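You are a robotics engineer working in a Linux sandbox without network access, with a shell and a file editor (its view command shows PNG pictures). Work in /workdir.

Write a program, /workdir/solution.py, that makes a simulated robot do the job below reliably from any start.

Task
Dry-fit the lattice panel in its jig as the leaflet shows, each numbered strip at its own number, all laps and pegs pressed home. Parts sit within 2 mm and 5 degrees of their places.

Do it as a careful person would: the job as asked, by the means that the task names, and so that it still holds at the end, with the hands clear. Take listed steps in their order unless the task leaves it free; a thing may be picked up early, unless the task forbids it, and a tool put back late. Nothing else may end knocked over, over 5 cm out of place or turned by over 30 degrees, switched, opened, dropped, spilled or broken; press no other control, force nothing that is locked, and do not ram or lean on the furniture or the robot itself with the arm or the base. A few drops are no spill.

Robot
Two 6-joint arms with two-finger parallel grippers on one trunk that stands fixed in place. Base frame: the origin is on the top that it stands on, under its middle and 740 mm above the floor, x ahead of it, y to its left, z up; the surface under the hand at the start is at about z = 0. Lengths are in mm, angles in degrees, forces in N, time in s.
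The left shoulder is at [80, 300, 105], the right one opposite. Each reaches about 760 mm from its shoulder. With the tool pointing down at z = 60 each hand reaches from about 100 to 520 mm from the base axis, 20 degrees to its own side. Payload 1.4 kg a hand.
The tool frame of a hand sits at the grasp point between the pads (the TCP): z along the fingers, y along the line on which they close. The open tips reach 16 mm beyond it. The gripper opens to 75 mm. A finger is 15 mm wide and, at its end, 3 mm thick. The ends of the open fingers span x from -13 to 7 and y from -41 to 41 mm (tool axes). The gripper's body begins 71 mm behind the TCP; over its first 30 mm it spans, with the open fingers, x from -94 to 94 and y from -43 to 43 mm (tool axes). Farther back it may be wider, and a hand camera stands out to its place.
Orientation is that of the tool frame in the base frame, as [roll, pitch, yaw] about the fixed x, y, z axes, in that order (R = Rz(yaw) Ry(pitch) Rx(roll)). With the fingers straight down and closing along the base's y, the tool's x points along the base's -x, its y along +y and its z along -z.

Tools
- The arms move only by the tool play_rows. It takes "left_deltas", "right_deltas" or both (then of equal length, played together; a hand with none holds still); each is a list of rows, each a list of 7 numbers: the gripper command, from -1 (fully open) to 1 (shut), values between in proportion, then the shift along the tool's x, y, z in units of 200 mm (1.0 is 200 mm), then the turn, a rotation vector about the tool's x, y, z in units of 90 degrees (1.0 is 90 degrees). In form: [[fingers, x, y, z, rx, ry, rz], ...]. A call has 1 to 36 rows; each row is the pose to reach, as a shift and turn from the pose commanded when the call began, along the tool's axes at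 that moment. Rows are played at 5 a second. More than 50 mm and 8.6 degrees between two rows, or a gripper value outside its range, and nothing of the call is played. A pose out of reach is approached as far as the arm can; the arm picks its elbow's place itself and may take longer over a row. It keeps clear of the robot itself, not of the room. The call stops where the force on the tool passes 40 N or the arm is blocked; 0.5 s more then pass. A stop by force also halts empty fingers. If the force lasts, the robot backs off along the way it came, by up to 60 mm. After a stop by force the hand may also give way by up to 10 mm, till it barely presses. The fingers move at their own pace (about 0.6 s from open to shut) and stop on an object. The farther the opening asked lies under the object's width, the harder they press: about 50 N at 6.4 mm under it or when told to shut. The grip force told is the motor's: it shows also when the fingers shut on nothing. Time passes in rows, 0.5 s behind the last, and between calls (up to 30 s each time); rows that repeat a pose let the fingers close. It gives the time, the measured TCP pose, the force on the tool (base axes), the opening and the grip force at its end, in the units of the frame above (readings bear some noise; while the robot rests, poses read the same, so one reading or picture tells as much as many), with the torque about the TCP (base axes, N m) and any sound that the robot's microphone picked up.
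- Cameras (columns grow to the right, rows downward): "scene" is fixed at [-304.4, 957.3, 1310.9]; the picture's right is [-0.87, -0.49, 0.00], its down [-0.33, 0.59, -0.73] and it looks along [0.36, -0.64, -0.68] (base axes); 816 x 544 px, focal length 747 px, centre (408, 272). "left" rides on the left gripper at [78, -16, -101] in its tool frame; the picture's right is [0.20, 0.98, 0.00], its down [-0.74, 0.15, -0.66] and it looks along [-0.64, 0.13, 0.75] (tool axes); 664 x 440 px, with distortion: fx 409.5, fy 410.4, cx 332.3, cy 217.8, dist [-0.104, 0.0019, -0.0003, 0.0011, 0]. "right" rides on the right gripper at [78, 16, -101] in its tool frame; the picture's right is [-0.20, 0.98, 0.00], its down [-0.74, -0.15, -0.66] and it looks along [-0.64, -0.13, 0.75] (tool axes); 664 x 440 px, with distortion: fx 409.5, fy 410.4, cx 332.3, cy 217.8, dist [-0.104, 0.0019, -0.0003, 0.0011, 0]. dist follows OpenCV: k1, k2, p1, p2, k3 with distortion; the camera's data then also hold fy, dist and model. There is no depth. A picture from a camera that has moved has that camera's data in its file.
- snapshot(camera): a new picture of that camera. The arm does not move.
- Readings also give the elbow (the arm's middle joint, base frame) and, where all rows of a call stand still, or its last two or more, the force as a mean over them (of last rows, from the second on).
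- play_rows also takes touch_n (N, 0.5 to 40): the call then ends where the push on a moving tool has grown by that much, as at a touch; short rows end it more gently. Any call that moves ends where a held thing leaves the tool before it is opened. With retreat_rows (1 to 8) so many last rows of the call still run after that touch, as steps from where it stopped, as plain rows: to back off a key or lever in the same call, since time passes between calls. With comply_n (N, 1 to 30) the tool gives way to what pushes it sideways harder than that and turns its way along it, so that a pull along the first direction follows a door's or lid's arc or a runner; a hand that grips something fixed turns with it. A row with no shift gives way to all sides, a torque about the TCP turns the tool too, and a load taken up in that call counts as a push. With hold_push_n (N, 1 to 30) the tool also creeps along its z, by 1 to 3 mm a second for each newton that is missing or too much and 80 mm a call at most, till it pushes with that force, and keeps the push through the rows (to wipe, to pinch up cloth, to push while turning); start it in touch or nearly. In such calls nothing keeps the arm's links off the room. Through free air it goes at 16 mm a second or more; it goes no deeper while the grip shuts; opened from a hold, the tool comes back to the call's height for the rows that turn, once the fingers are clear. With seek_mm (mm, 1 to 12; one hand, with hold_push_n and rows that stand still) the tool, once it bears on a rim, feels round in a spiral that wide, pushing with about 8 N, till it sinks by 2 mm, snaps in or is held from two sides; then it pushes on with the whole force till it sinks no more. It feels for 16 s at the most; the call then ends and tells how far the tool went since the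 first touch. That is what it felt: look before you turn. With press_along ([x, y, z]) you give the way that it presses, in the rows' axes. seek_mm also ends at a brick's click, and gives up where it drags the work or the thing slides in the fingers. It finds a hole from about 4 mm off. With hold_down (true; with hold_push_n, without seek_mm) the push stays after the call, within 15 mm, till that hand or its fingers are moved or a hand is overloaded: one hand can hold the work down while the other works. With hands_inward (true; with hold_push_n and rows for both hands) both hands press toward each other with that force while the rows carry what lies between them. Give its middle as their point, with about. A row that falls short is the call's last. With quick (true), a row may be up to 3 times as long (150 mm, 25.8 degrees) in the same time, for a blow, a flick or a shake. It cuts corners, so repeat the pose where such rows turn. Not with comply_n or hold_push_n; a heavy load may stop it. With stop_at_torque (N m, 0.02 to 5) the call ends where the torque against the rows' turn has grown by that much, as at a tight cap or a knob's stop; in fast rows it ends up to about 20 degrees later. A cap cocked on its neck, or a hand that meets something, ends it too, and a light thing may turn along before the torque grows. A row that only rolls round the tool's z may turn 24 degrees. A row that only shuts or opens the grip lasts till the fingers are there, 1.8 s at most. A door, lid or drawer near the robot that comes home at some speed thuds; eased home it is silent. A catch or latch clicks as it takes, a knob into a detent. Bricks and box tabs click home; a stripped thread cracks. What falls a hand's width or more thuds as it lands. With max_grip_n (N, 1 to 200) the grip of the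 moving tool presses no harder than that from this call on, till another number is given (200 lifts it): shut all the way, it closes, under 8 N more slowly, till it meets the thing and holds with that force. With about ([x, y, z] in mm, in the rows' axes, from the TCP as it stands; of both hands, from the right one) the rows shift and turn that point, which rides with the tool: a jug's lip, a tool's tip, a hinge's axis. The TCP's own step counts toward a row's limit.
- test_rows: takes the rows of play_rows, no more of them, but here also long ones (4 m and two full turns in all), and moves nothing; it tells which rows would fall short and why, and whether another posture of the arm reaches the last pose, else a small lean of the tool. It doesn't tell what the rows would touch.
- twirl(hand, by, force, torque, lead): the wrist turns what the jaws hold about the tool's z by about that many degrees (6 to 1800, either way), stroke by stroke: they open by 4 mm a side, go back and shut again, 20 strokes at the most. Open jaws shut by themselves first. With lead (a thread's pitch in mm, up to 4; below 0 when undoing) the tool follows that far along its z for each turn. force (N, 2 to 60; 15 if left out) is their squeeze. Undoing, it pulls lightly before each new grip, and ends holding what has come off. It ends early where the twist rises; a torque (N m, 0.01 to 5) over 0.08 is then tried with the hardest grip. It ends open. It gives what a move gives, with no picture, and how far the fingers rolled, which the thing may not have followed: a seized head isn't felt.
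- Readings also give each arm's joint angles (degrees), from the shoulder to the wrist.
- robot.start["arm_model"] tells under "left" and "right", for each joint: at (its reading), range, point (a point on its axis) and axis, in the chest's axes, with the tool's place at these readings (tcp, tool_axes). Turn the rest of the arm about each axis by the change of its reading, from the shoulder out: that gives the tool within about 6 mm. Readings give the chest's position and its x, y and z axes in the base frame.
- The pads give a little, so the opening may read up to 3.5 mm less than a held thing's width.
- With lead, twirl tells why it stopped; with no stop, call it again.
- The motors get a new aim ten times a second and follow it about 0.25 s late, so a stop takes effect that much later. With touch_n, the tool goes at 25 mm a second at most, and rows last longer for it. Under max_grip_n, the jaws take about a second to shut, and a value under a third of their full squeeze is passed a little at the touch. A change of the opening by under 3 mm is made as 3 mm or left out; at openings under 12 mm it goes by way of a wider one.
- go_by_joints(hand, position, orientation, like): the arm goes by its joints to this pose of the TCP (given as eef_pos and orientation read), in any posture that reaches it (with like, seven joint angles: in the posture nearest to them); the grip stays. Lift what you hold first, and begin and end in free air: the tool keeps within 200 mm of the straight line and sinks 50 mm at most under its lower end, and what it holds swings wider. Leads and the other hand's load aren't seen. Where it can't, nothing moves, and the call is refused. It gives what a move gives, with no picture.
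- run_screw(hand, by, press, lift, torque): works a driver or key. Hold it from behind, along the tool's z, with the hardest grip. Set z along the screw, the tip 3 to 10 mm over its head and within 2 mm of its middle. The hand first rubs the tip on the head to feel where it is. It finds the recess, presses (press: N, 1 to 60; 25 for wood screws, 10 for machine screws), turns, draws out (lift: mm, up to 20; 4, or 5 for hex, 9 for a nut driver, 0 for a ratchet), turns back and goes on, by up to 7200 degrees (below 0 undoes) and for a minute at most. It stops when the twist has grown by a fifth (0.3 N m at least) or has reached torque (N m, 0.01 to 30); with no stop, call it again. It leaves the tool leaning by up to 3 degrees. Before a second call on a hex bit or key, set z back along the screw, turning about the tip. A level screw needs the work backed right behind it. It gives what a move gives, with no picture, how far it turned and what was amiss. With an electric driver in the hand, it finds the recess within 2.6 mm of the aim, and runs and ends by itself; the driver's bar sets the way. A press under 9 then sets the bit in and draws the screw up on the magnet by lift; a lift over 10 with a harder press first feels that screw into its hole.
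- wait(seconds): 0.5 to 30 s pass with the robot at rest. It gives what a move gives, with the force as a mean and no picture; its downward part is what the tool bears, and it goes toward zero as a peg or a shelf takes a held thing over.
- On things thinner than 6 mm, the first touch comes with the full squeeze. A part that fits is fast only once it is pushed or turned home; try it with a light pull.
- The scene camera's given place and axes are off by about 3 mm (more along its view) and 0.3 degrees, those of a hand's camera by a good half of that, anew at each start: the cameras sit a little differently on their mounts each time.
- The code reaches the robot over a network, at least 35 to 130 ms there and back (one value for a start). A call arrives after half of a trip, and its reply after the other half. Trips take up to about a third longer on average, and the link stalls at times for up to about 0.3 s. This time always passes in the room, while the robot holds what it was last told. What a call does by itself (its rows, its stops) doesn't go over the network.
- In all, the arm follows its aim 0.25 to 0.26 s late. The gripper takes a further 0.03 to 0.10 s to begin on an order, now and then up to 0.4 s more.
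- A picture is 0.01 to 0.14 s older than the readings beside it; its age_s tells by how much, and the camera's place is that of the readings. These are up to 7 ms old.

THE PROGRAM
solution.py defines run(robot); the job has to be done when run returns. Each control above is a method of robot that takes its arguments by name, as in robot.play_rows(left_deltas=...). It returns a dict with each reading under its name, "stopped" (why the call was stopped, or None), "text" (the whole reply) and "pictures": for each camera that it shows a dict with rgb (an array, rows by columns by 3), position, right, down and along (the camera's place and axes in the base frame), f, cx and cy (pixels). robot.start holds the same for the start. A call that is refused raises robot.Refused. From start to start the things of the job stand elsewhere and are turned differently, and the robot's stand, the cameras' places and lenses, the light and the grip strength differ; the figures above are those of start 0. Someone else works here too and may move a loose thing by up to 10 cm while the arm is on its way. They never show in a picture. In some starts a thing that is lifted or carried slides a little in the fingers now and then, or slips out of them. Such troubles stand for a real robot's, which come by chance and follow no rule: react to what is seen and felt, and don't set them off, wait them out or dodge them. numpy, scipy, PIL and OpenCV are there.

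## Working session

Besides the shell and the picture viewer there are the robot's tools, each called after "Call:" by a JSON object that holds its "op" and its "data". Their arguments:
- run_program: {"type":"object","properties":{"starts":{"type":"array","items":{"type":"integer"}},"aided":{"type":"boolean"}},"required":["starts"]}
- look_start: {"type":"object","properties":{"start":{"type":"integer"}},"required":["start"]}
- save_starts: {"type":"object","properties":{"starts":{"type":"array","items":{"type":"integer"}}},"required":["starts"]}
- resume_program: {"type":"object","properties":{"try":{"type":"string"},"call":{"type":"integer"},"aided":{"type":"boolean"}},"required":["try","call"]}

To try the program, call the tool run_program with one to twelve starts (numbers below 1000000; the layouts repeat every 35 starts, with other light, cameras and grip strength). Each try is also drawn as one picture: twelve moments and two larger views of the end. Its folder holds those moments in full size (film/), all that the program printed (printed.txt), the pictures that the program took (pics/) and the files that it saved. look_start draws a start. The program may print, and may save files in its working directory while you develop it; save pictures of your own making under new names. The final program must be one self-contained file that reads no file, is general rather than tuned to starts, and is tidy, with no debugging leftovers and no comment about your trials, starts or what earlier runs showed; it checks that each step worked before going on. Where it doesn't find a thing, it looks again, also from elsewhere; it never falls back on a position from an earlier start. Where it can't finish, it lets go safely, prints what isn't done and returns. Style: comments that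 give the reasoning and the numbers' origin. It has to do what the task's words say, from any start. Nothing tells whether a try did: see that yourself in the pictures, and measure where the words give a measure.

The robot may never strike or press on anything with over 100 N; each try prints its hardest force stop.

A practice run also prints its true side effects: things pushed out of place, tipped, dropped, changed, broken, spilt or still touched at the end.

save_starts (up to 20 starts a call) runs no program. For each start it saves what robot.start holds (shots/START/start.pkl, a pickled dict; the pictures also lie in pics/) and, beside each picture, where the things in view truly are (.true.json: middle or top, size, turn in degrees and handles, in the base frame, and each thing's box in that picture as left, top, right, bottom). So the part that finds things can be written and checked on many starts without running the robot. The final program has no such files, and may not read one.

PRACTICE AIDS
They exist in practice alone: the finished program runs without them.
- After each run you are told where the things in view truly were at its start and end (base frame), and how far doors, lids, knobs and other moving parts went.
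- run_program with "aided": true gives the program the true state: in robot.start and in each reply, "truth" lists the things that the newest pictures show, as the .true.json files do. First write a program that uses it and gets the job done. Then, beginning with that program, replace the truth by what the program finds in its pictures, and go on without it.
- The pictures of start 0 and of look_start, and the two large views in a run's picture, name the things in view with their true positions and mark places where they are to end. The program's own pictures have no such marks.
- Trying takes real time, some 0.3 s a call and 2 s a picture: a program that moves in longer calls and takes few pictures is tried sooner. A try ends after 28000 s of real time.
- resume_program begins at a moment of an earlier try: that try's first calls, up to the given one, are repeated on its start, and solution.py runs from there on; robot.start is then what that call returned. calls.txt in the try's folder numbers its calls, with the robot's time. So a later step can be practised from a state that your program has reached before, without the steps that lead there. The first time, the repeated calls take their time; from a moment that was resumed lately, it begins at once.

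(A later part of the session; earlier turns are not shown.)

```bash
cd /workdir && cat src/h_handling.py
```

```text
# ------------------------------------------------------------------------------------------------
# Taking parts up and putting them down
# ------------------------------------------------------------------------------------------------

GRASPS = {kind: grasps(kind) for kind in STANCES}
REGRASP = 5  # costs as much as a grasp that leans by 45 degrees or is 90 mm off the middle
WAITING = 80  # how far back a hand stands from a part that the other one holds


class Handler(Workshop):
    def ways_to_hold(self, arm, part, T, held):
        """For each grasp (a tool pose on the part) with the part at T: cost, tool pose, opening."""
        kind = part.kind
        tools = T @ kind.alike[:, None] @ held
        costs, q = strain(arm, tools)
        openings, usable = np.zeros(costs.shape), np.isfinite(costs)
        if usable.any():
            space = self.space(arm, part)
            # The fingertips go down to 1.5 mm over rack or fence; the room beside them and around
            # the arm shows in the gap that is left a little higher up.
            higher = arm.solve(up(tools[usable], 6))
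            widths = kind.width + np.array([9, 14, 20])
            tight = np.array([np.where(space.clearance(q[usable], width) > .5,
                                       21 / space.clearance(higher, width).clip(.1, 7) - 3 + cost,
                                       np.inf) for width, cost in zip(widths, (2, .6, 0))])
            above = space.clearance(arm.solve(up(tools[usable], HOVER)), widths[-1])
            costs[usable] += tight.min(0) + np.where(above > 5, 60 / above.clip(5, 15) - 4, np.inf)
            openings[usable] = widths[tight.argmin(0)]
        best = costs.argmin(0), np.arange(len(held))
        return costs[best], tools[best], openings[best]

    def grasp_costs(self, part, T):
        """By arm and grasp."""
        held, costs = GRASPS[part.kind]
        return np.array([self.ways_to_hold(arm, part, T, held)[0] + costs / 2 for arm in self.arms])

    def feet(self):
        return [capsule(*apply(arm.calibration.root, [(0, 0, -105), (0, 0, 0)]), 50)
                for arm in self.arms]

    def stopovers(self, part):
        """Poses in which a part can be left standing, to be taken anew."""
        kind = part.kind
        count = 6000
        places = apply(self.base, RANDOM.uniform((0, -500, 0), (500, 500, 0), (count, 3)))
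        spots = shift(*places.T[:2]) @ turn(Z, 15 * RANDOM.integers(24, size=count))
        xs = np.linspace(-1, 1, 21) * (kind.length / 2 + 10)
        ys = np.array([-1, 1, -1, 0, 1]) * (kind.width / 2 + np.array([9, 9, 3, 0, 3]))
        points = apply(spots, list(itertools.product(xs, ys, [0])))
        x0, x1, y0, y1 = BENCH_AREA
        keep = ((points[..., :2] > (x0 + 20, y0)) & (points[..., :2] < (x1, y1))).all((1, 2))
        spots, points = spots[keep], points[keep]
        # Only the bench, the fixture and the fitted frame are firm enough to stand on.
        firm = FIXTURE + [each.thing for each in self.parts
                          if each.fitted and each.kind in (STILE, RAIL) and kind is not PEG]
        heights = heights_of(firm, points).reshape(-1, len(xs), len(ys))
        tops = heights.max((1, 2))
        borne = (heights[:, :, 2:] > tops[:, None, None] - .3).all(2)
        keep = np.all([borne[:, (side * xs > .15 * kind.length) & (side * xs < .3 * kind.length)]
                       .any(1) for side in (-1, 1)], 0)
        spots, points = up(spots, tops)[keep], points[keep] + tops[keep, None, None] * (0, 0, 1)
        blocks = [(T @ frame, half, radius) for shape, T in self.things(part)
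                  if not any(shape is each for each, _ in firm)
                  for frame, half, radius in shape.blocks]
        room = Space(None, blocks + self.body() + self.feet()).distance(points.reshape(-1, 3))
        return spots[room.reshape(len(spots), -1).min(1) > 8][:250]

    def plan(self, part, goal):
        """The best next move for a part: cost, arm, grasp, and the goal or a stopover."""
        def best(costs):
            arm, grasp = np.unravel_index(costs.argmin(), costs.shape)
            return costs.min(), self.arms[arm], grasp

        start, end = self.grasp_costs(part, part.pose), self.grasp_costs(part, goal)
        start += RANDOM.uniform(0, 2 * self.setbacks, start.shape)  # so as not to fail alike again
        options = [(*best(start + end), goal)]
        if options[0][0] > start.min() + end.min() + REGRASP:
            spots = self.stopovers(part)
            held, costs = GRASPS[part.kind]
            tools = spots.reshape(-1, 1, 1, 4, 4) @ part.kind.alike[:, None] @ held
            rough = np.stack([strain(arm, tools)[0].min(1) + costs / 2 for arm in self.arms], 1)
            rough = (rough + start).min((1, 2)) + (rough + end).min((1, 2))
            for k in np.argsort(rough)[:40]:
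                if rough[k] + REGRASP < min(option[0] for option in options):
                    there = self.grasp_costs(part, spots[k])
                    cost, arm, grasp = best(start + there)
                    options.append((cost + (there + end).min() + REGRASP, arm, grasp, spots[k]))
        return min(options, key=lambda option: option[0])

    def hover(self, part, arm, held, opening):
        """Goes over a tool pose on a part, and has a last look at the part from there."""
        name = part.kind.name
        self.travel(arm, arm.solve(up(part.pose @ held, HOVER)), opening)
        view, before = self.look(arm), part.pose
        if not self.recheck(view, part):
            self.take_stock(view)
            raise Trouble(f'the {name} is not where it was')
        trace('refit', untwist(inv(before) @ part.pose))
        return view

    @staticmethod
    def take_hold(arm, kind, T, held):
        """Shuts the fingers on a part at T; gives its pose in the tool, or None if they missed."""
        opening = arm.opening
        arm.grip(0)
        miss = untwist(inv(T @ held) @ arm.tool)
        trace('gripped', miss, arm.gap, arm.force)
        if arm.holds(kind):  # the pads centre the part and square it to themselves
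            return inv(held @ twist(miss * (1, 0, 1, 0, 1, 0)))
        arm.grip(opening)
        return None

    def pick(self, part, arm, grasp):
        kind = part.kind
        _, (tool,), (opening,) = self.ways_to_hold(arm, part, part.pose, GRASPS[kind][0][[grasp]])
        held = inv(part.pose) @ tool
        view = self.hover(part, arm, held, opening)
        survey = Survey(view, self.things())
        if survey.coloured(STILE, survey.rim(survey.silhouette(kind, part.pose))) > .08:
            self.take_stock(view)
            raise Trouble(f'something lies beside the {kind.name}')
        tool = part.pose @ held
        arm.descend(tool, (24, 16, 7, 0))
        if arm.tool[2, 3] > tool[2, 3] + 3:
            raise Trouble(f'the fingers did not get down beside the {kind.name}')
        seat = self.take_hold(arm, kind, part.pose, held)
        if seat is None:
            self.lose(part)
            raise Trouble(f'the fingers did not close on the {kind.name}')
        arm.load, part.pose, part.fitted = (part, seat), None, False
        arm.move(up(tool, HOVER), step=5)
        self.look_in_hand(arm)

    def shoves(self, part):
        """Shifts, in a part's axes, that bring it into the open or nearer; the best first."""
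        balls = part_balls(part.kind, shift(z=4))
        space, options = Space(None, self.blocks(part) + self.feet()), []
        headings = [0, 180] + [side * heading for side in (-1, 1) for heading in range(60, 121, 15)]
        for heading, length in itertools.product(headings, (30, 55, 80, 105)):
            way = length * turn(Z, heading)[:3, X]
            gaps = np.array([space.distance(apply(part.pose, balls[:, :3] + share * way))
                             for share in np.linspace(0, 1, 9)]) - balls[:, 3]
            # It must not come closer to anything than it is, nor than 12 mm, as it may turn.
            if gaps.min() > min(gaps[0].min() - 1, 12):
                T = part.pose @ pose(way)
                away = min(norm((arm.calibration.root - T)[:2, 3]) for arm in self.arms)
                options.append((min(self.grasp_costs(part, T).min(), 30) + length / 30
                                + abs(away - 300) / 20 - min(gaps[-1].min(), 30) / 5, way))
        return [way for _, way in sorted(options, key=lambda option: option[0])]

    def plan_shove(self, part):
        """The arm, the tool pose beside the part and the shift for a shove; None if there is none.

        Shut fingers need room on one side only, and may lean any way, which adds reach.
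        """
        kind, count = part.kind, 8000
        yaw, tilt, lean = (RANDOM.uniform(-span, span, count) for span in (180, 52, 38))
        hands, fingers = turn(Z, yaw) @ turn(X, tilt) @ DOWN @ turn(Y, lean), finger_balls(0)
        tips = apply(hands, list(itertools.product((-6, 5.5), (-2.7, 2.7), [TIP])))
        hands = pose((0, 0, 2) - tips[np.arange(count), tips[..., 2].argmin(1)]) @ hands
        for way in self.shoves(part)[:8]:
            unit, options = way / norm(way), []
            rim = .5 / np.abs(unit[:2] / (kind.length, kind.width)).max()
            held = pose(-np.outer(rim + RANDOM.uniform(4, 34, count), unit)) @ hands
            gaps = Space(None, kind.shape.blocks).distance(np.vstack(apply(held, fingers[:, :3])))
            close = np.abs((gaps.reshape(count, -1) - fingers[:, 3]).min(1) - 5.5) < 2.5
            tools = part.pose @ pose(np.outer((0, .5, 1), way + 5 * unit))[:, None] @ held[close]
            for arm in self.arms:
                costs, q = strain(arm, tools)
                costs = costs.max(0) + (lean[close] / 20) ** 2 + (tilt[close] / 20) ** 2
                space = self.space(arm, part)
                options += itertools.islice(
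                    ((costs[k], arm, held[close][k], way) for k in np.argsort(costs)[:60]
                     if np.isfinite(costs[k]) and space.clearance(q[:, k], 0).min() > 1), 1)
            if options:
                return min(options, key=lambda option: option[0])[1:]
        return None

    def shove(self, part):
        """Pushes a part that can't be grasped where it is; says whether there was a way to."""
        plan = self.plan_shove(part)
        if plan:
            arm, held, way = plan
            trace('shove', untwist(part.pose), untwist(held), way)
            self.hover(part, arm, held, 0)
            held = inv(part.pose) @ arm.descend(part.pose @ held, (22, 10, 0))
            part.pose = part.pose @ pose(way)
            past = part.pose @ pose(5 * way / norm(way)) @ held
            self.lose(part)  # how far it turns isn't known, so it is looked for anew
            arm.move(past, step=4)
            arm.move(past @ inv(held) @ pose(-8 * way / norm(way)) @ held)
            arm.move(up(arm.planned, HOVER), step=6)
        return bool(plan)

    def plan_meeting(self, giver, taker):
        """Where in the air the other hand can take a toppled part by what should be its top.

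        Gives the giver's posture, the taker's as it waits, and its tool pose on the part.
        """
        part, seat = giver.load
        kind, given, count = part.kind.upright, inv(seat @ part.kind.origin), 20000
        held, costs = GRASPS[kind]
        held = (kind.alike[:, None] @ held).reshape(-1, 4, 4)
        ours, theirs = hand_balls(giver.side, giver.gap), hand_balls(taker.side, kind.width + 15)
        gaps = (norm(apply(held, theirs[:, :3])[:, :, None] - apply(given, ours[:, :3]), axis=3)
                - theirs[:, 3:] - ours[:, 3]).min((1, 2))
        costs = np.resize(costs, len(held)) + np.where(gaps > 2, 150 / gaps.clip(2, 45), np.inf)
        picks = RANDOM.choice(np.argsort(costs)[:20], count)
        spots = self.base @ pose(RANDOM.uniform((200, -120, 110), (400, 120, 260), (count, 3)),
                                 Rotation.from_quat(RANDOM.normal(size=(count, 4))).as_matrix())
        back = shift(z=(0, -WAITING))[:, None]
        ours, theirs = giver.solve(spots @ given @ back), taker.solve(spots @ held[picks] @ back)
        room = leeway(np.vstack([ours, theirs])).min(0)
        costs = costs[picks] + np.where(room > 6, 60 / room.clip(6), np.inf) + spots[:, 2, 3] / 50
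        for k in np.argsort(costs)[:min(np.isfinite(costs).sum(), 200)]:
            space = self.space(giver, low=FENCE)
            if space.clearance(ours[:, k], 75, (part.kind, seat)).min() > 20 and \
                    self.space(taker, q=ours[0, k]).clearance(theirs[1:, k], 75)[0] > 12 and \
                    self.space(taker).clearance(theirs[:, k], 75).min() > 25:
                return ours[0, k], theirs[1, k], held[picks[k]]
        raise Trouble(f'the {kind.name} can not be passed to the other hand as it is held')

    def hand_over(self, giver):
        """Rights a toppled part by passing it to the other hand, as no wrist turns far enough."""
        taker, (part, seat) = self.other(giver), giver.load
        kind = part.kind.upright
        offering, waiting, held = self.plan_meeting(giver, taker)
        self.travel(giver, offering)
        self.travel(taker, waiting, kind.width + 30, alone=False)
        giver.relax()  # which also tells whether the part is still there
        T = giver.tool @ seat @ part.kind.origin
        taker.move(T @ held, step=4)
        taken = self.take_hold(taker, kind, T, held)
        if taken is None:
            taker.move(taker.planned @ shift(z=-WAITING))
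            raise Trouble(f'the other hand did not get hold of the {kind.name}')
        part.kind, giver.load, taker.load = kind, None, (part, taken)
        giver.grip(giver.gap + 20)
        giver.move(giver.planned @ shift(z=-WAITING))
        self.look_in_hand(taker)

    def look_in_hand(self, arm):
        """Looks past the held part, and measures how it sits in the fingers.

        It may be a little off along itself from the start; it may also have slid and swung.
        """
        part, seat = arm.load
        view = self.look(arm)
        pinch = pose((0, 0, TIP - 4), seat[:3, :3])
        frame = view.camera @ inv(arm.calibration.mount) @ pinch
        shows = .01 if part.kind is LONG else 1  # from above, a long strip is the same all along
        still, slid = (Fit(view, view.hand[1:], view.hand[:1] + self.things(), frame,
                           variances(along * shows, .4, down, .2, swing, .25))
                       for along, down, swing in ((1.2, .25, .3), (2.5, 2.5, 3.5)))
        trace('in hand', still.x, still.share, still.count, '|', slid.x, slid.share, slid.count)
        fit = slid if slid.share > max(still.share + .1, .52) and norm(slid.x[:3]) < 6 else still
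        if fit.share > .4:
            arm.load = part, pinch @ twist(fit.x) @ inv(pinch) @ seat

    def bring(self, arm, T):
        """Carries the held part over T; returns the pose, of those alike, that it is to get."""
        part, seat = arm.load
        (cost,), (tool,), _ = self.ways_to_hold(arm, part, up(T, 2.5), inv(seat)[None])
        tool = up(tool, -2.5)
        if np.isinf(cost):
            raise Trouble(f'the {part.kind.name} can not be brought there as it is held')
        self.travel(arm, arm.solve(up(tool, HOVER)))
        self.look_in_hand(arm)
        return tool @ seat

    def set_down(self, arm, T):
        """Stands the held part on a level surface."""
        T = self.bring(arm, T)
        arm.move(up(arm.descend(T @ inv(arm.load[1]), (20, 11, 5)), -1), step=2)
        arm.exert(T, np.array([(0, 0, -2, 0)] * 2))
        trace('down', arm.offset(T), arm.force)
        if arm.offset(T)[Z] > 4:
            raise Trouble(f'something is in the way of the {arm.load[0].kind.name}')
        self.release(arm, T @ twist(arm.offset(T) * (1, 1, 0, 0, 0, 1)))

    def release(self, arm, T):
        part, _ = arm.load
        arm.relax()
        arm.load, part.pose = None, T
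        arm.grip(part.kind.width + 9)
        arm.move(up(arm.planned, HOVER), step=6)

    def withdraw(self, arm):
        """Lifts a hand straight up, if it is down among the parts."""
        if arm.adrift:
            arm.anchor()
        arm.relax()
        lowest = (arm.tool @ arm.load[1] if arm.load else arm.tool @ shift(z=TIP))[2, 3]
        if lowest < 56:  # the pegs reach up to 47
            arm.move(up(arm.planned, min(56 - lowest, HOVER + 2)), step=5)
```

```bash
cd /workdir && cat src/d_arm.py
```

```text
# ------------------------------------------------------------------------------------------------
# An arm's build: the joint axes of robot.start['arm_model'], the gripper as pictures show it
# ------------------------------------------------------------------------------------------------

SIDES = {'left': 1, 'right': -1}
UPPER_ARM, FOREARM, WRIST = 264, (-60, 245), 74
DOWN = turn(Y, 180)                     # tool axes with the fingers pointing down
TOOL = shift(-44, 0, -166.3) @ DOWN     # the TCP lies 44 mm beside the roll axis
TIP = 16                                # from the TCP to the fingertips
# Where the hand cameras are told to sit, in the tool's axes.
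MOUNTS = {'left': twist([78.4, -15.8, -101.5, -34.354, -27.971, 74.70]),
          'right': twist([78.4, 15.9, -101.5, -29.514, -36.2475, 96.824])}
# The joints' ranges; the elbow is straight at 14 degrees, and is kept well bent.
LOWEST, HIGHEST = np.array([-148, -88, 26, -88, -88, -118]), np.array([148, 118, 175, 88, 88, 118])


def links(q):
    """The frames behind the six joints, seen from the arm's root; the last one is the tool's."""
    q = np.moveaxis(q, -1, 0)
    return list(itertools.accumulate(
        [turn(Z, q[0]), shift(20) @ turn(Y, q[1]), shift(z=UPPER_ARM) @ turn(Y, q[2]),
         shift(FOREARM[0], 0, FOREARM[1]) @ turn(Y, q[3] - 180), shift(z=-WRIST) @ turn(X, q[4]),
         turn(Z, q[5]) @ TOOL], np.matmul))


def joints(tool):
    """The joint angles for a tool pose seen from the root, elbow up; NaN where out of reach."""
    flange = tool @ inv(TOOL)
    x, y, z = np.moveaxis(flange[..., :3, 3], -1, 0)
    swing = np.arctan2(y, x)
    M = turn(Z, -np.degrees(swing)) @ flange
    pitch = np.arctan2(M[..., 0, 2], M[..., 2, 2])
    out, up = np.hypot(x, y) - 20 + WRIST * np.sin(pitch), z + WRIST * np.cos(pitch)
    forearm = np.hypot(*FOREARM)
    cosine = (out ** 2 + up ** 2 - UPPER_ARM ** 2 - forearm ** 2) / (2 * UPPER_ARM * forearm)
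    bend = np.arccos(np.where(np.abs(cosine) <= 1, cosine, np.nan))
    shoulder = np.arctan2(out, up) - np.arctan2(forearm * np.sin(bend),
                                                UPPER_ARM + forearm * cosine)
    elbow = bend + np.arctan2(-FOREARM[0], FOREARM[1])
    return np.degrees(np.stack([swing, shoulder, elbow, pitch + np.pi - shoulder - elbow,
                                np.arcsin(-M[..., 1, 2].clip(-1, 1)),
                                np.arctan2(M[..., 1, 0], M[..., 1, 1])], -1))


def leeway(q):
    """Degrees to the nearest joint limit."""
    return np.nan_to_num(np.minimum(q - LOWEST, HIGHEST - q).min(-1), nan=-99)


def torques(frames, point, force):
    """What a force at a point does to each joint (N m), all seen from the arm's root."""
    axes = np.stack([T[..., :3, axis] for T, axis in zip(frames, (Z, Y, Y, Y, X))]
                    + [-frames[5][..., :3, Z]], -2)
    pivots = np.stack([T[..., :3, 3] for T in frames[:5] + frames[4:5]], -2)
    return (np.cross(point[..., None, :] - pivots, force) * axes).sum(-1) / 1000


def own_weight(q):
    """The joint torques of the arm's own weight. Rough masses do, as only their trend is used."""
    frames = links(q)
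    _, shoulder, elbow, wrist, yaw, tool = (T[..., :3, 3] for T in frames)
    masses = ((1, (shoulder + elbow) / 2, 1.4), (2, (elbow + wrist) / 2, 1), (3, yaw, .4),
              (5, .36 * tool + .64 * yaw, .9))
    return sum(torques(frames, point, (0, 0, -9.81 * kg)) * (np.arange(6) <= last)
               for last, point, kg in masses)


# A finger by its cross-sections: tool z, x of its back edge, thickness. Its front is at x = 5.5.
FINGER = np.array([(16, -6, 2.7), (-10, -22, 8.5), (-35, -48, 19), (-62, -94, 30)])


def gripper_shape(opening):
    """What the gripper hides in its own camera's picture, with 2 mm to spare."""
    shape = Shape()
    for side in (-1, 1):
        rings = [[(x, side * (opening / 2 + y), z + 2) for x in (back - 2, 7.5)
                  for y in (-2, thickness + 2)] for z, back, thickness in FINGER]
        for lower, upper in zip(rings, rings[1:]):
            shape.hull(lower + upper, BLACK)
        shape.hull([(x, side * y, z) for x in (-94, 7.5) for z in (-52, -80)
                    for y in (opening / 2 - 2, opening / 2 + 29)], BLACK)
    shape.hull([(x, y - opening / 2, z) for x in (-3, 7) for y in (-28, 38) for z in (-61, -75)],
               BLACK)
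    shape.hull([(x, y, z) for x in (0, 5) for y in (-70, 70) for z in (-68, -90)], BLACK)
    return shape


def finger_balls(opening):
    """Balls (x, y, z, radius) that fill the fingers, in the tool's axes."""
    balls = []
    for z in (14.6, 11, 6.5, 1, -6, -14, -24, -37, -54):
        back, thickness = (np.interp(-z, -FINGER[:, 0], FINGER[:, k]) for k in (1, 2))
        radius = thickness / 2
        balls += [(x, sign * (opening / 2 + radius), z, radius) for sign in (-1, 1)
                  for x in np.linspace(back + radius, 5.5 - radius, 4)]
    return np.array(balls)


def hand_balls(side, opening):
    """The same for the whole hand with its camera; the bulky bits get some room."""
    balls = [(x, y, -77, 19) for x in (-80, -44, -8) for y in (-32, 0, 32)]
    balls += [(-44, 0, z, 38) for z in (-110, -145)]
    balls += [(x, -SIDES[side] * 16, -115, radius) for x, radius in ((20, 14), (50, 14), (87, 27))]
    return np.vstack([finger_balls(opening), balls])


def own_room(q, balls, radii=(36, 40, 35)):
    """The gap from balls that ride on the tool to the arm's own foot, shoulder and upper arm."""
    frames, gaps = links(q), []
    for link, zs, radius in zip((0, 1, 1), ((-105, 0), (0, 0), (0, UPPER_ARM)), radii):
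        local = apply(inv(frames[link]) @ frames[5], balls[:, :3])
        local[..., 2] -= local[..., 2].clip(*zs)
        gaps.append((norm(local, axis=-1) - balls[:, 3]).min(-1) - radius)
    return np.min(gaps, 0)


# Balls that fill the arm, for each link of links() in its own axes, with 5 mm to spare.
LINK_BALLS = {1: [(0, 0, z, 45) for z in (70, 135, 200)] + [(0, 0, 264, 62)],
              2: [(-55, 0, 35, 55), (-60, 0, 105, 43), (-60, 0, 175, 40), (-60, 0, 245, 45)],
              3: [(0, 0, -WRIST, 42), (85, 0, -WRIST, 46)]}
# Folded up and back, the arm is clear of the bench, of the walls and of the other arm's work.
PARKED = np.array([20, -45, 100, 84, 0, 0])


class Calibration:
    """Where the tool truly is for given readings, learnt from pictures of the jig.

    The unknowns, six of each, with what is usual for these arms: the pose of the root, the
    joints' zero errors, their bending under load (degrees per N m), their play (degrees to either
    side), and the pose of the camera on its mount.
    """

    USUAL = np.array([0] * 12 + [0, .04, 0, .75, .8, 0] + [.13, .04, .03, .05, .06, .03] + [0] * 6)
    SPREAD = np.array([8, 8, 5, .7, .7, .7, 1.5, 1, 1, 2.5, 3, 3, 0, .04, .06, .3, .3, 0,
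                       .06, .03, .03, .03, .03, .03, 1.2, 1.2, 1.2, .17, .17, .17])
    SCATTER = np.array([.3, .3, .3, .06, .06, .06])  # what this model leaves unexplained

    def __init__(self, root, mount):
        self.nominal_root, self.nominal_mount = root, mount
        self.z = np.zeros(len(self.USUAL))  # the unknowns, in units of their spread
        self.covariance = np.eye(len(self.z))
        self.sightings = []

    def unknowns(self, z=None):
        return np.split(self.USUAL + self.SPREAD * (self.z if z is None else z), 5, -1)

    @property
    def root(self):
        return self.nominal_root @ twist(self.unknowns()[0])

    @property
    def mount(self):
        return self.nominal_mount @ twist(self.unknowns()[4])

    def true_joints(self, q, heading=0, z=None):
        _, zero, bending, play, _ = self.unknowns(z)
        return q + zero + bending * own_weight(q) - play * heading

    def readings(self, true, heading=0):
        q = 2 * true - self.true_joints(true, heading)
        return q + true - self.true_joints(q, heading)

    def tool(self, q, heading=0):
        return self.root @ links(self.true_joints(q, heading))[-1]

    def camera(self, q, heading, z):
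        root, *_, mount = self.unknowns(z)
        return (self.nominal_root @ twist(root) @ links(self.true_joints(q, heading, z))[-1]
                @ self.nominal_mount @ twist(mount))

    def slopes(self, q, heading):
        """The camera's poses for stacked readings, and their twists for each unknown."""
        step = 1e-3
        trials = self.z + np.vstack([0 * self.z, step * np.eye(len(self.z))])
        cameras = self.camera(q[:, None], heading[:, None], trials)
        twists = untwist(inv(cameras[:, :1]) @ cameras[:, 1:])
        return cameras[:, 0], twists.swapaxes(1, 2) / step

    def expect(self, q, heading):
        """The camera's pose, and the covariance of a twist about it."""
        (camera,), (J,) = self.slopes(q[None], heading[None])
        return camera, J @ self.covariance @ J.T + variances(*2 * self.SCATTER)

    def learn(self, q, heading, camera, information):
        """Adds a measured camera pose. Those taken near the newest one count most."""
        self.sightings.append((q, heading, camera, np.linalg.inv(information + 1e-6 * np.eye(6))))
        qs, headings, cameras, covariances = (np.array(a) for a in zip(*self.sightings))
        distance = np.tanh(norm(qs - q, axis=1) / 30)
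        firmness = np.linalg.inv(covariances + variances(*self.SCATTER)
                                 * (1 + 8 * distance[:, None, None]))
        for count in range(4):
            expected, J = self.slopes(qs, headings)
            misses = untwist(inv(expected) @ cameras)
            surprise = np.einsum('ni,nij,nj->n', misses, firmness, misses) if count else 0 * distance
            weighted = J.swapaxes(1, 2) @ firmness / (1 + surprise / 16)[:, None, None]
            self.covariance = np.linalg.inv((weighted @ J).sum(0) + np.eye(len(self.z)))
            self.z = self.z + self.covariance @ ((weighted @ misses[..., None]).sum(0)[:, 0]
                                                 - self.z)


class Trouble(Exception):
    """A step didn't go as planned; the caller looks again and makes a new plan."""


class Arm:
    """Moves one arm along paths of joint readings. Poses given to it are true world poses."""

    FRICTION = np.array([.18, .55, .35, .22, .22, .25])  # degrees by which the joints trail
    STIFFNESS = np.radians([80, 80, 80, 10, 10, 10])  # N m per degree of that trailing

    def __init__(self, robot, side):
        self.robot, self.side = robot, side
        self.root = shift(60, 300 * SIDES[side], 105)  # in the base frame
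        self.calibration = self.load = None
        self.heading = np.zeros(6)  # which way each joint last moved, -1 to 1
        self.opening = 75
        self.read(robot.start)
        self.plan = self.aim = self.q  # where the joints should be, and what they are told
        self.adrift = True             # the pose that the robot counts rows from isn't known

    def read(self, reply):
        axes = Rotation.from_euler('xyz', reply[self.side + '_orientation'], degrees=True)
        self.q = joints(inv(self.root) @ pose(reply[self.side + '_eef_pos'], axes.as_matrix()))
        self.gap = reply[self.side + '_opening']
        self.force = np.array(reply[self.side + '_contact_force'])

    @property
    def tool(self):
        return self.calibration.tool(self.q, self.heading)

    @property
    def planned(self):
        return self.calibration.tool(self.plan, self.heading)

    def solve(self, tools, heading=0):
        true = joints(inv(self.calibration.root) @ tools)
        return self.calibration.readings(true, heading)

    def allowance(self, q, opening):
        """How much nearer to itself the robot lets the hand come; it is wary of the fingers."""
        return own_room(q, np.vstack([hand_balls(self.side, opening)[-14:],
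                                      finger_balls(opening) + (0, 0, 0, 8)]))

    def anchor(self):
        """Rows count from the commanded pose; go_by_joints is the way to set that outright."""
        tool = self.root @ links(self.plan)[-1]
        angles = Rotation.from_matrix(tool[:3, :3]).as_euler('xyz', degrees=True)
        try:
            self.read(self.robot.go_by_joints(hand=self.side, position=tool[:3, 3].tolist(),
                                              orientation=angles.tolist()))
        except self.robot.Refused:
            return
        self.aim, self.adrift = self.plan, False

    def play(self, aims):
        """Sends joint aims as rows, five a second, with more in between where steps are long."""
        tools = links(np.array([self.aim, *aims]))[-1]
        steps = untwist(inv(tools[:-1]) @ tools[1:])
        counts = np.maximum(norm(steps[:, :3], axis=1) / 46, norm(steps[:, 3:], axis=1) / 8) + 1
        aims = np.vstack([np.linspace(a, b, int(count) + 1)[1:]
                          for a, b, count in zip([self.aim, *aims], aims, counts)])
        for start in range(0, len(aims), 36):
            batch = np.array(aims[start:start + 36])
            steps = untwist(inv(links(self.aim)[-1]) @ links(batch)[-1])
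            rows = np.c_[np.full(len(batch), 1 - self.opening / 37.5),
                         steps[:, :3] / 200, steps[:, 3:] / 90]
            before = self.q
            try:
                reply = self.robot.play_rows(**{self.side + '_deltas': rows.tolist()})
            except self.robot.Refused as refusal:
                self.plan = self.aim
                raise Trouble(f'the {self.side} arm refused a move: {refusal}')
            self.read(reply)
            # A joint turns back only once its aim has crossed the band of friction.
            follower = before
            for aim in batch:
                moved = follower.clip(aim - self.FRICTION, aim + self.FRICTION) - follower
                follower, self.heading = follower + moved, (self.heading + moved / .15).clip(-1, 1)
            self.aim = batch[-1]
            if reply['stopped'] or 'out of reach' in reply['text']:
                self.plan = self.aim = self.q
                self.adrift = True
                raise Trouble(f'the {self.side} arm was stopped: {reply["stopped"] or "at its reach"}')
            if self.load and not self.holds(self.load[0].kind):
                self.plan = self.aim
                raise Trouble(f'the {self.load[0].kind.name} has slipped out of the fingers')

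    def follow(self, path):
        """Plays a path with each aim a little ahead of its joint, to make up for the friction."""
        lead = (self.aim - self.plan - self.bearing(self.plan)).clip(-self.FRICTION, self.FRICTION)
        aims = []
        for step in np.diff([self.plan, *path], axis=0):
            lead = (lead + step / .08 * self.FRICTION).clip(-self.FRICTION, self.FRICTION)
            aims.append(lead)
        self.plan = path[-1]
        self.play(path + np.array(aims) + self.bearing(path))

    def bearing(self, q):
        """How far the aims have to lie beyond the joints to carry the load."""
        if not self.load:
            return 0
        part, seat = self.load
        frames = links(q)
        return torques(frames, (frames[-1] @ seat)[..., :3, 3], (0, 0, part.kind.weight)) \
            / self.STIFFNESS

    def sweep(self, waypoints):
        """Goes through waypoints by the joints, easing in and out so that no corner is cut."""
        path = []
        for a, b in zip([self.plan, *waypoints], waypoints):
            tools = links(np.linspace(a, b, 11))[-1]
            steps = untwist(inv(tools[:-1]) @ tools[1:])
            # Rows may be 50 mm and 8.6 degrees apart; the easing is 1.5 times as fast mid-way.
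            rows = 15 * max(norm(steps[:, :3], axis=1).max() / 42,
                            norm(steps[:, 3:], axis=1).max() / 7.2)
            t = np.linspace(0, 1, int(rows) + 3)[1:, None]
            path += list(a + (b - a) * t * t * (3 - 2 * t))
        self.follow(np.array(path + path[-1:]))

    def line(self, target, step=8):
        """The readings along a straight line of the tool, so many mm apart at the most."""
        start = self.planned
        way = untwist(inv(start) @ target)
        count = int(max(norm(way[:3]) / step, norm(way[3:]) / step * 3)) + 1
        path = self.solve(start @ twist(way * np.arange(1, count + 1)[:, None] / count),
                          self.heading)
        if leeway(path).min() < 0:
            raise Trouble(f'the {self.side} arm does not reach that far')
        return path

    def move(self, *targets, step=8):
        start, path = self.plan, []
        try:
            for target in targets:
                path += list(self.line(target, step))
                self.plan = path[-1]
        finally:
            self.plan = start
        self.follow(np.array(path + path[-1:]))

    def descend(self, tool, heights):
        """Comes down over a pose in stages, each making up for half of what the last one missed.

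        That leaves about 0.6 mm of error. Returns the pose to aim at in place of tool.
        """
        trim = np.zeros(6)
        for height in heights:
            self.move(up(tool, height) @ twist(trim), step=3)
            trim = (trim - untwist(inv(up(tool, height)) @ self.tool) / 2).clip(-3, 3)
        return tool @ twist(trim)

    def exert(self, T, loads, target=None):
        """Pushes at T, by rows of forces and a torque about its z.

        The tool meanwhile stays as planned, or goes on to a target nearby.
        """
        frames = links(self.calibration.true_joints(self.plan))
        T = inv(self.calibration.root) @ T
        units = [torques(frames, T[:3, 3], T[:3, axis]) for axis in (X, Y, Z)]
        units.append(torques(frames, T[:3, 3] + 1000 * T[:3, X], T[:3, Y]) - units[Y])
        end = self.plan if target is None else self.line(target)[-1]
        path, self.plan = np.linspace(self.plan, end, len(loads)), end
        # The aims lie well beside the tool, so close to the robot the sideways push is cut back.
        shares = np.c_[np.outer(np.linspace(1, 0, 6), (1, 1)), np.ones((6, 2))][:, None]
        aims = path + self.bearing(end) + shares * loads @ np.array(units) / self.STIFFNESS
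        allowed = (self.allowance(aims, self.gap) > 0) & (leeway(aims) > -1)
        allowed[-1] = True
        self.play(aims[allowed.argmax(0), np.arange(len(loads))])

    def relax(self):
        """Takes all push off the joints."""
        self.plan = self.q
        self.play([self.q] * 2)

    def grip(self, opening):
        """Moves the fingers. Aims that lead would let the arm creep on as they shake it."""
        self.opening, self.plan = opening, self.q
        self.play([self.q] * 3)

    def holds(self, kind):
        return -3.6 < self.gap - kind.width < 2  # the pads give by up to 3.5 mm

    def offset(self, T):
        """Where the held part is, as a twist from T."""
        return untwist(inv(T) @ self.tool @ self.load[1])
```

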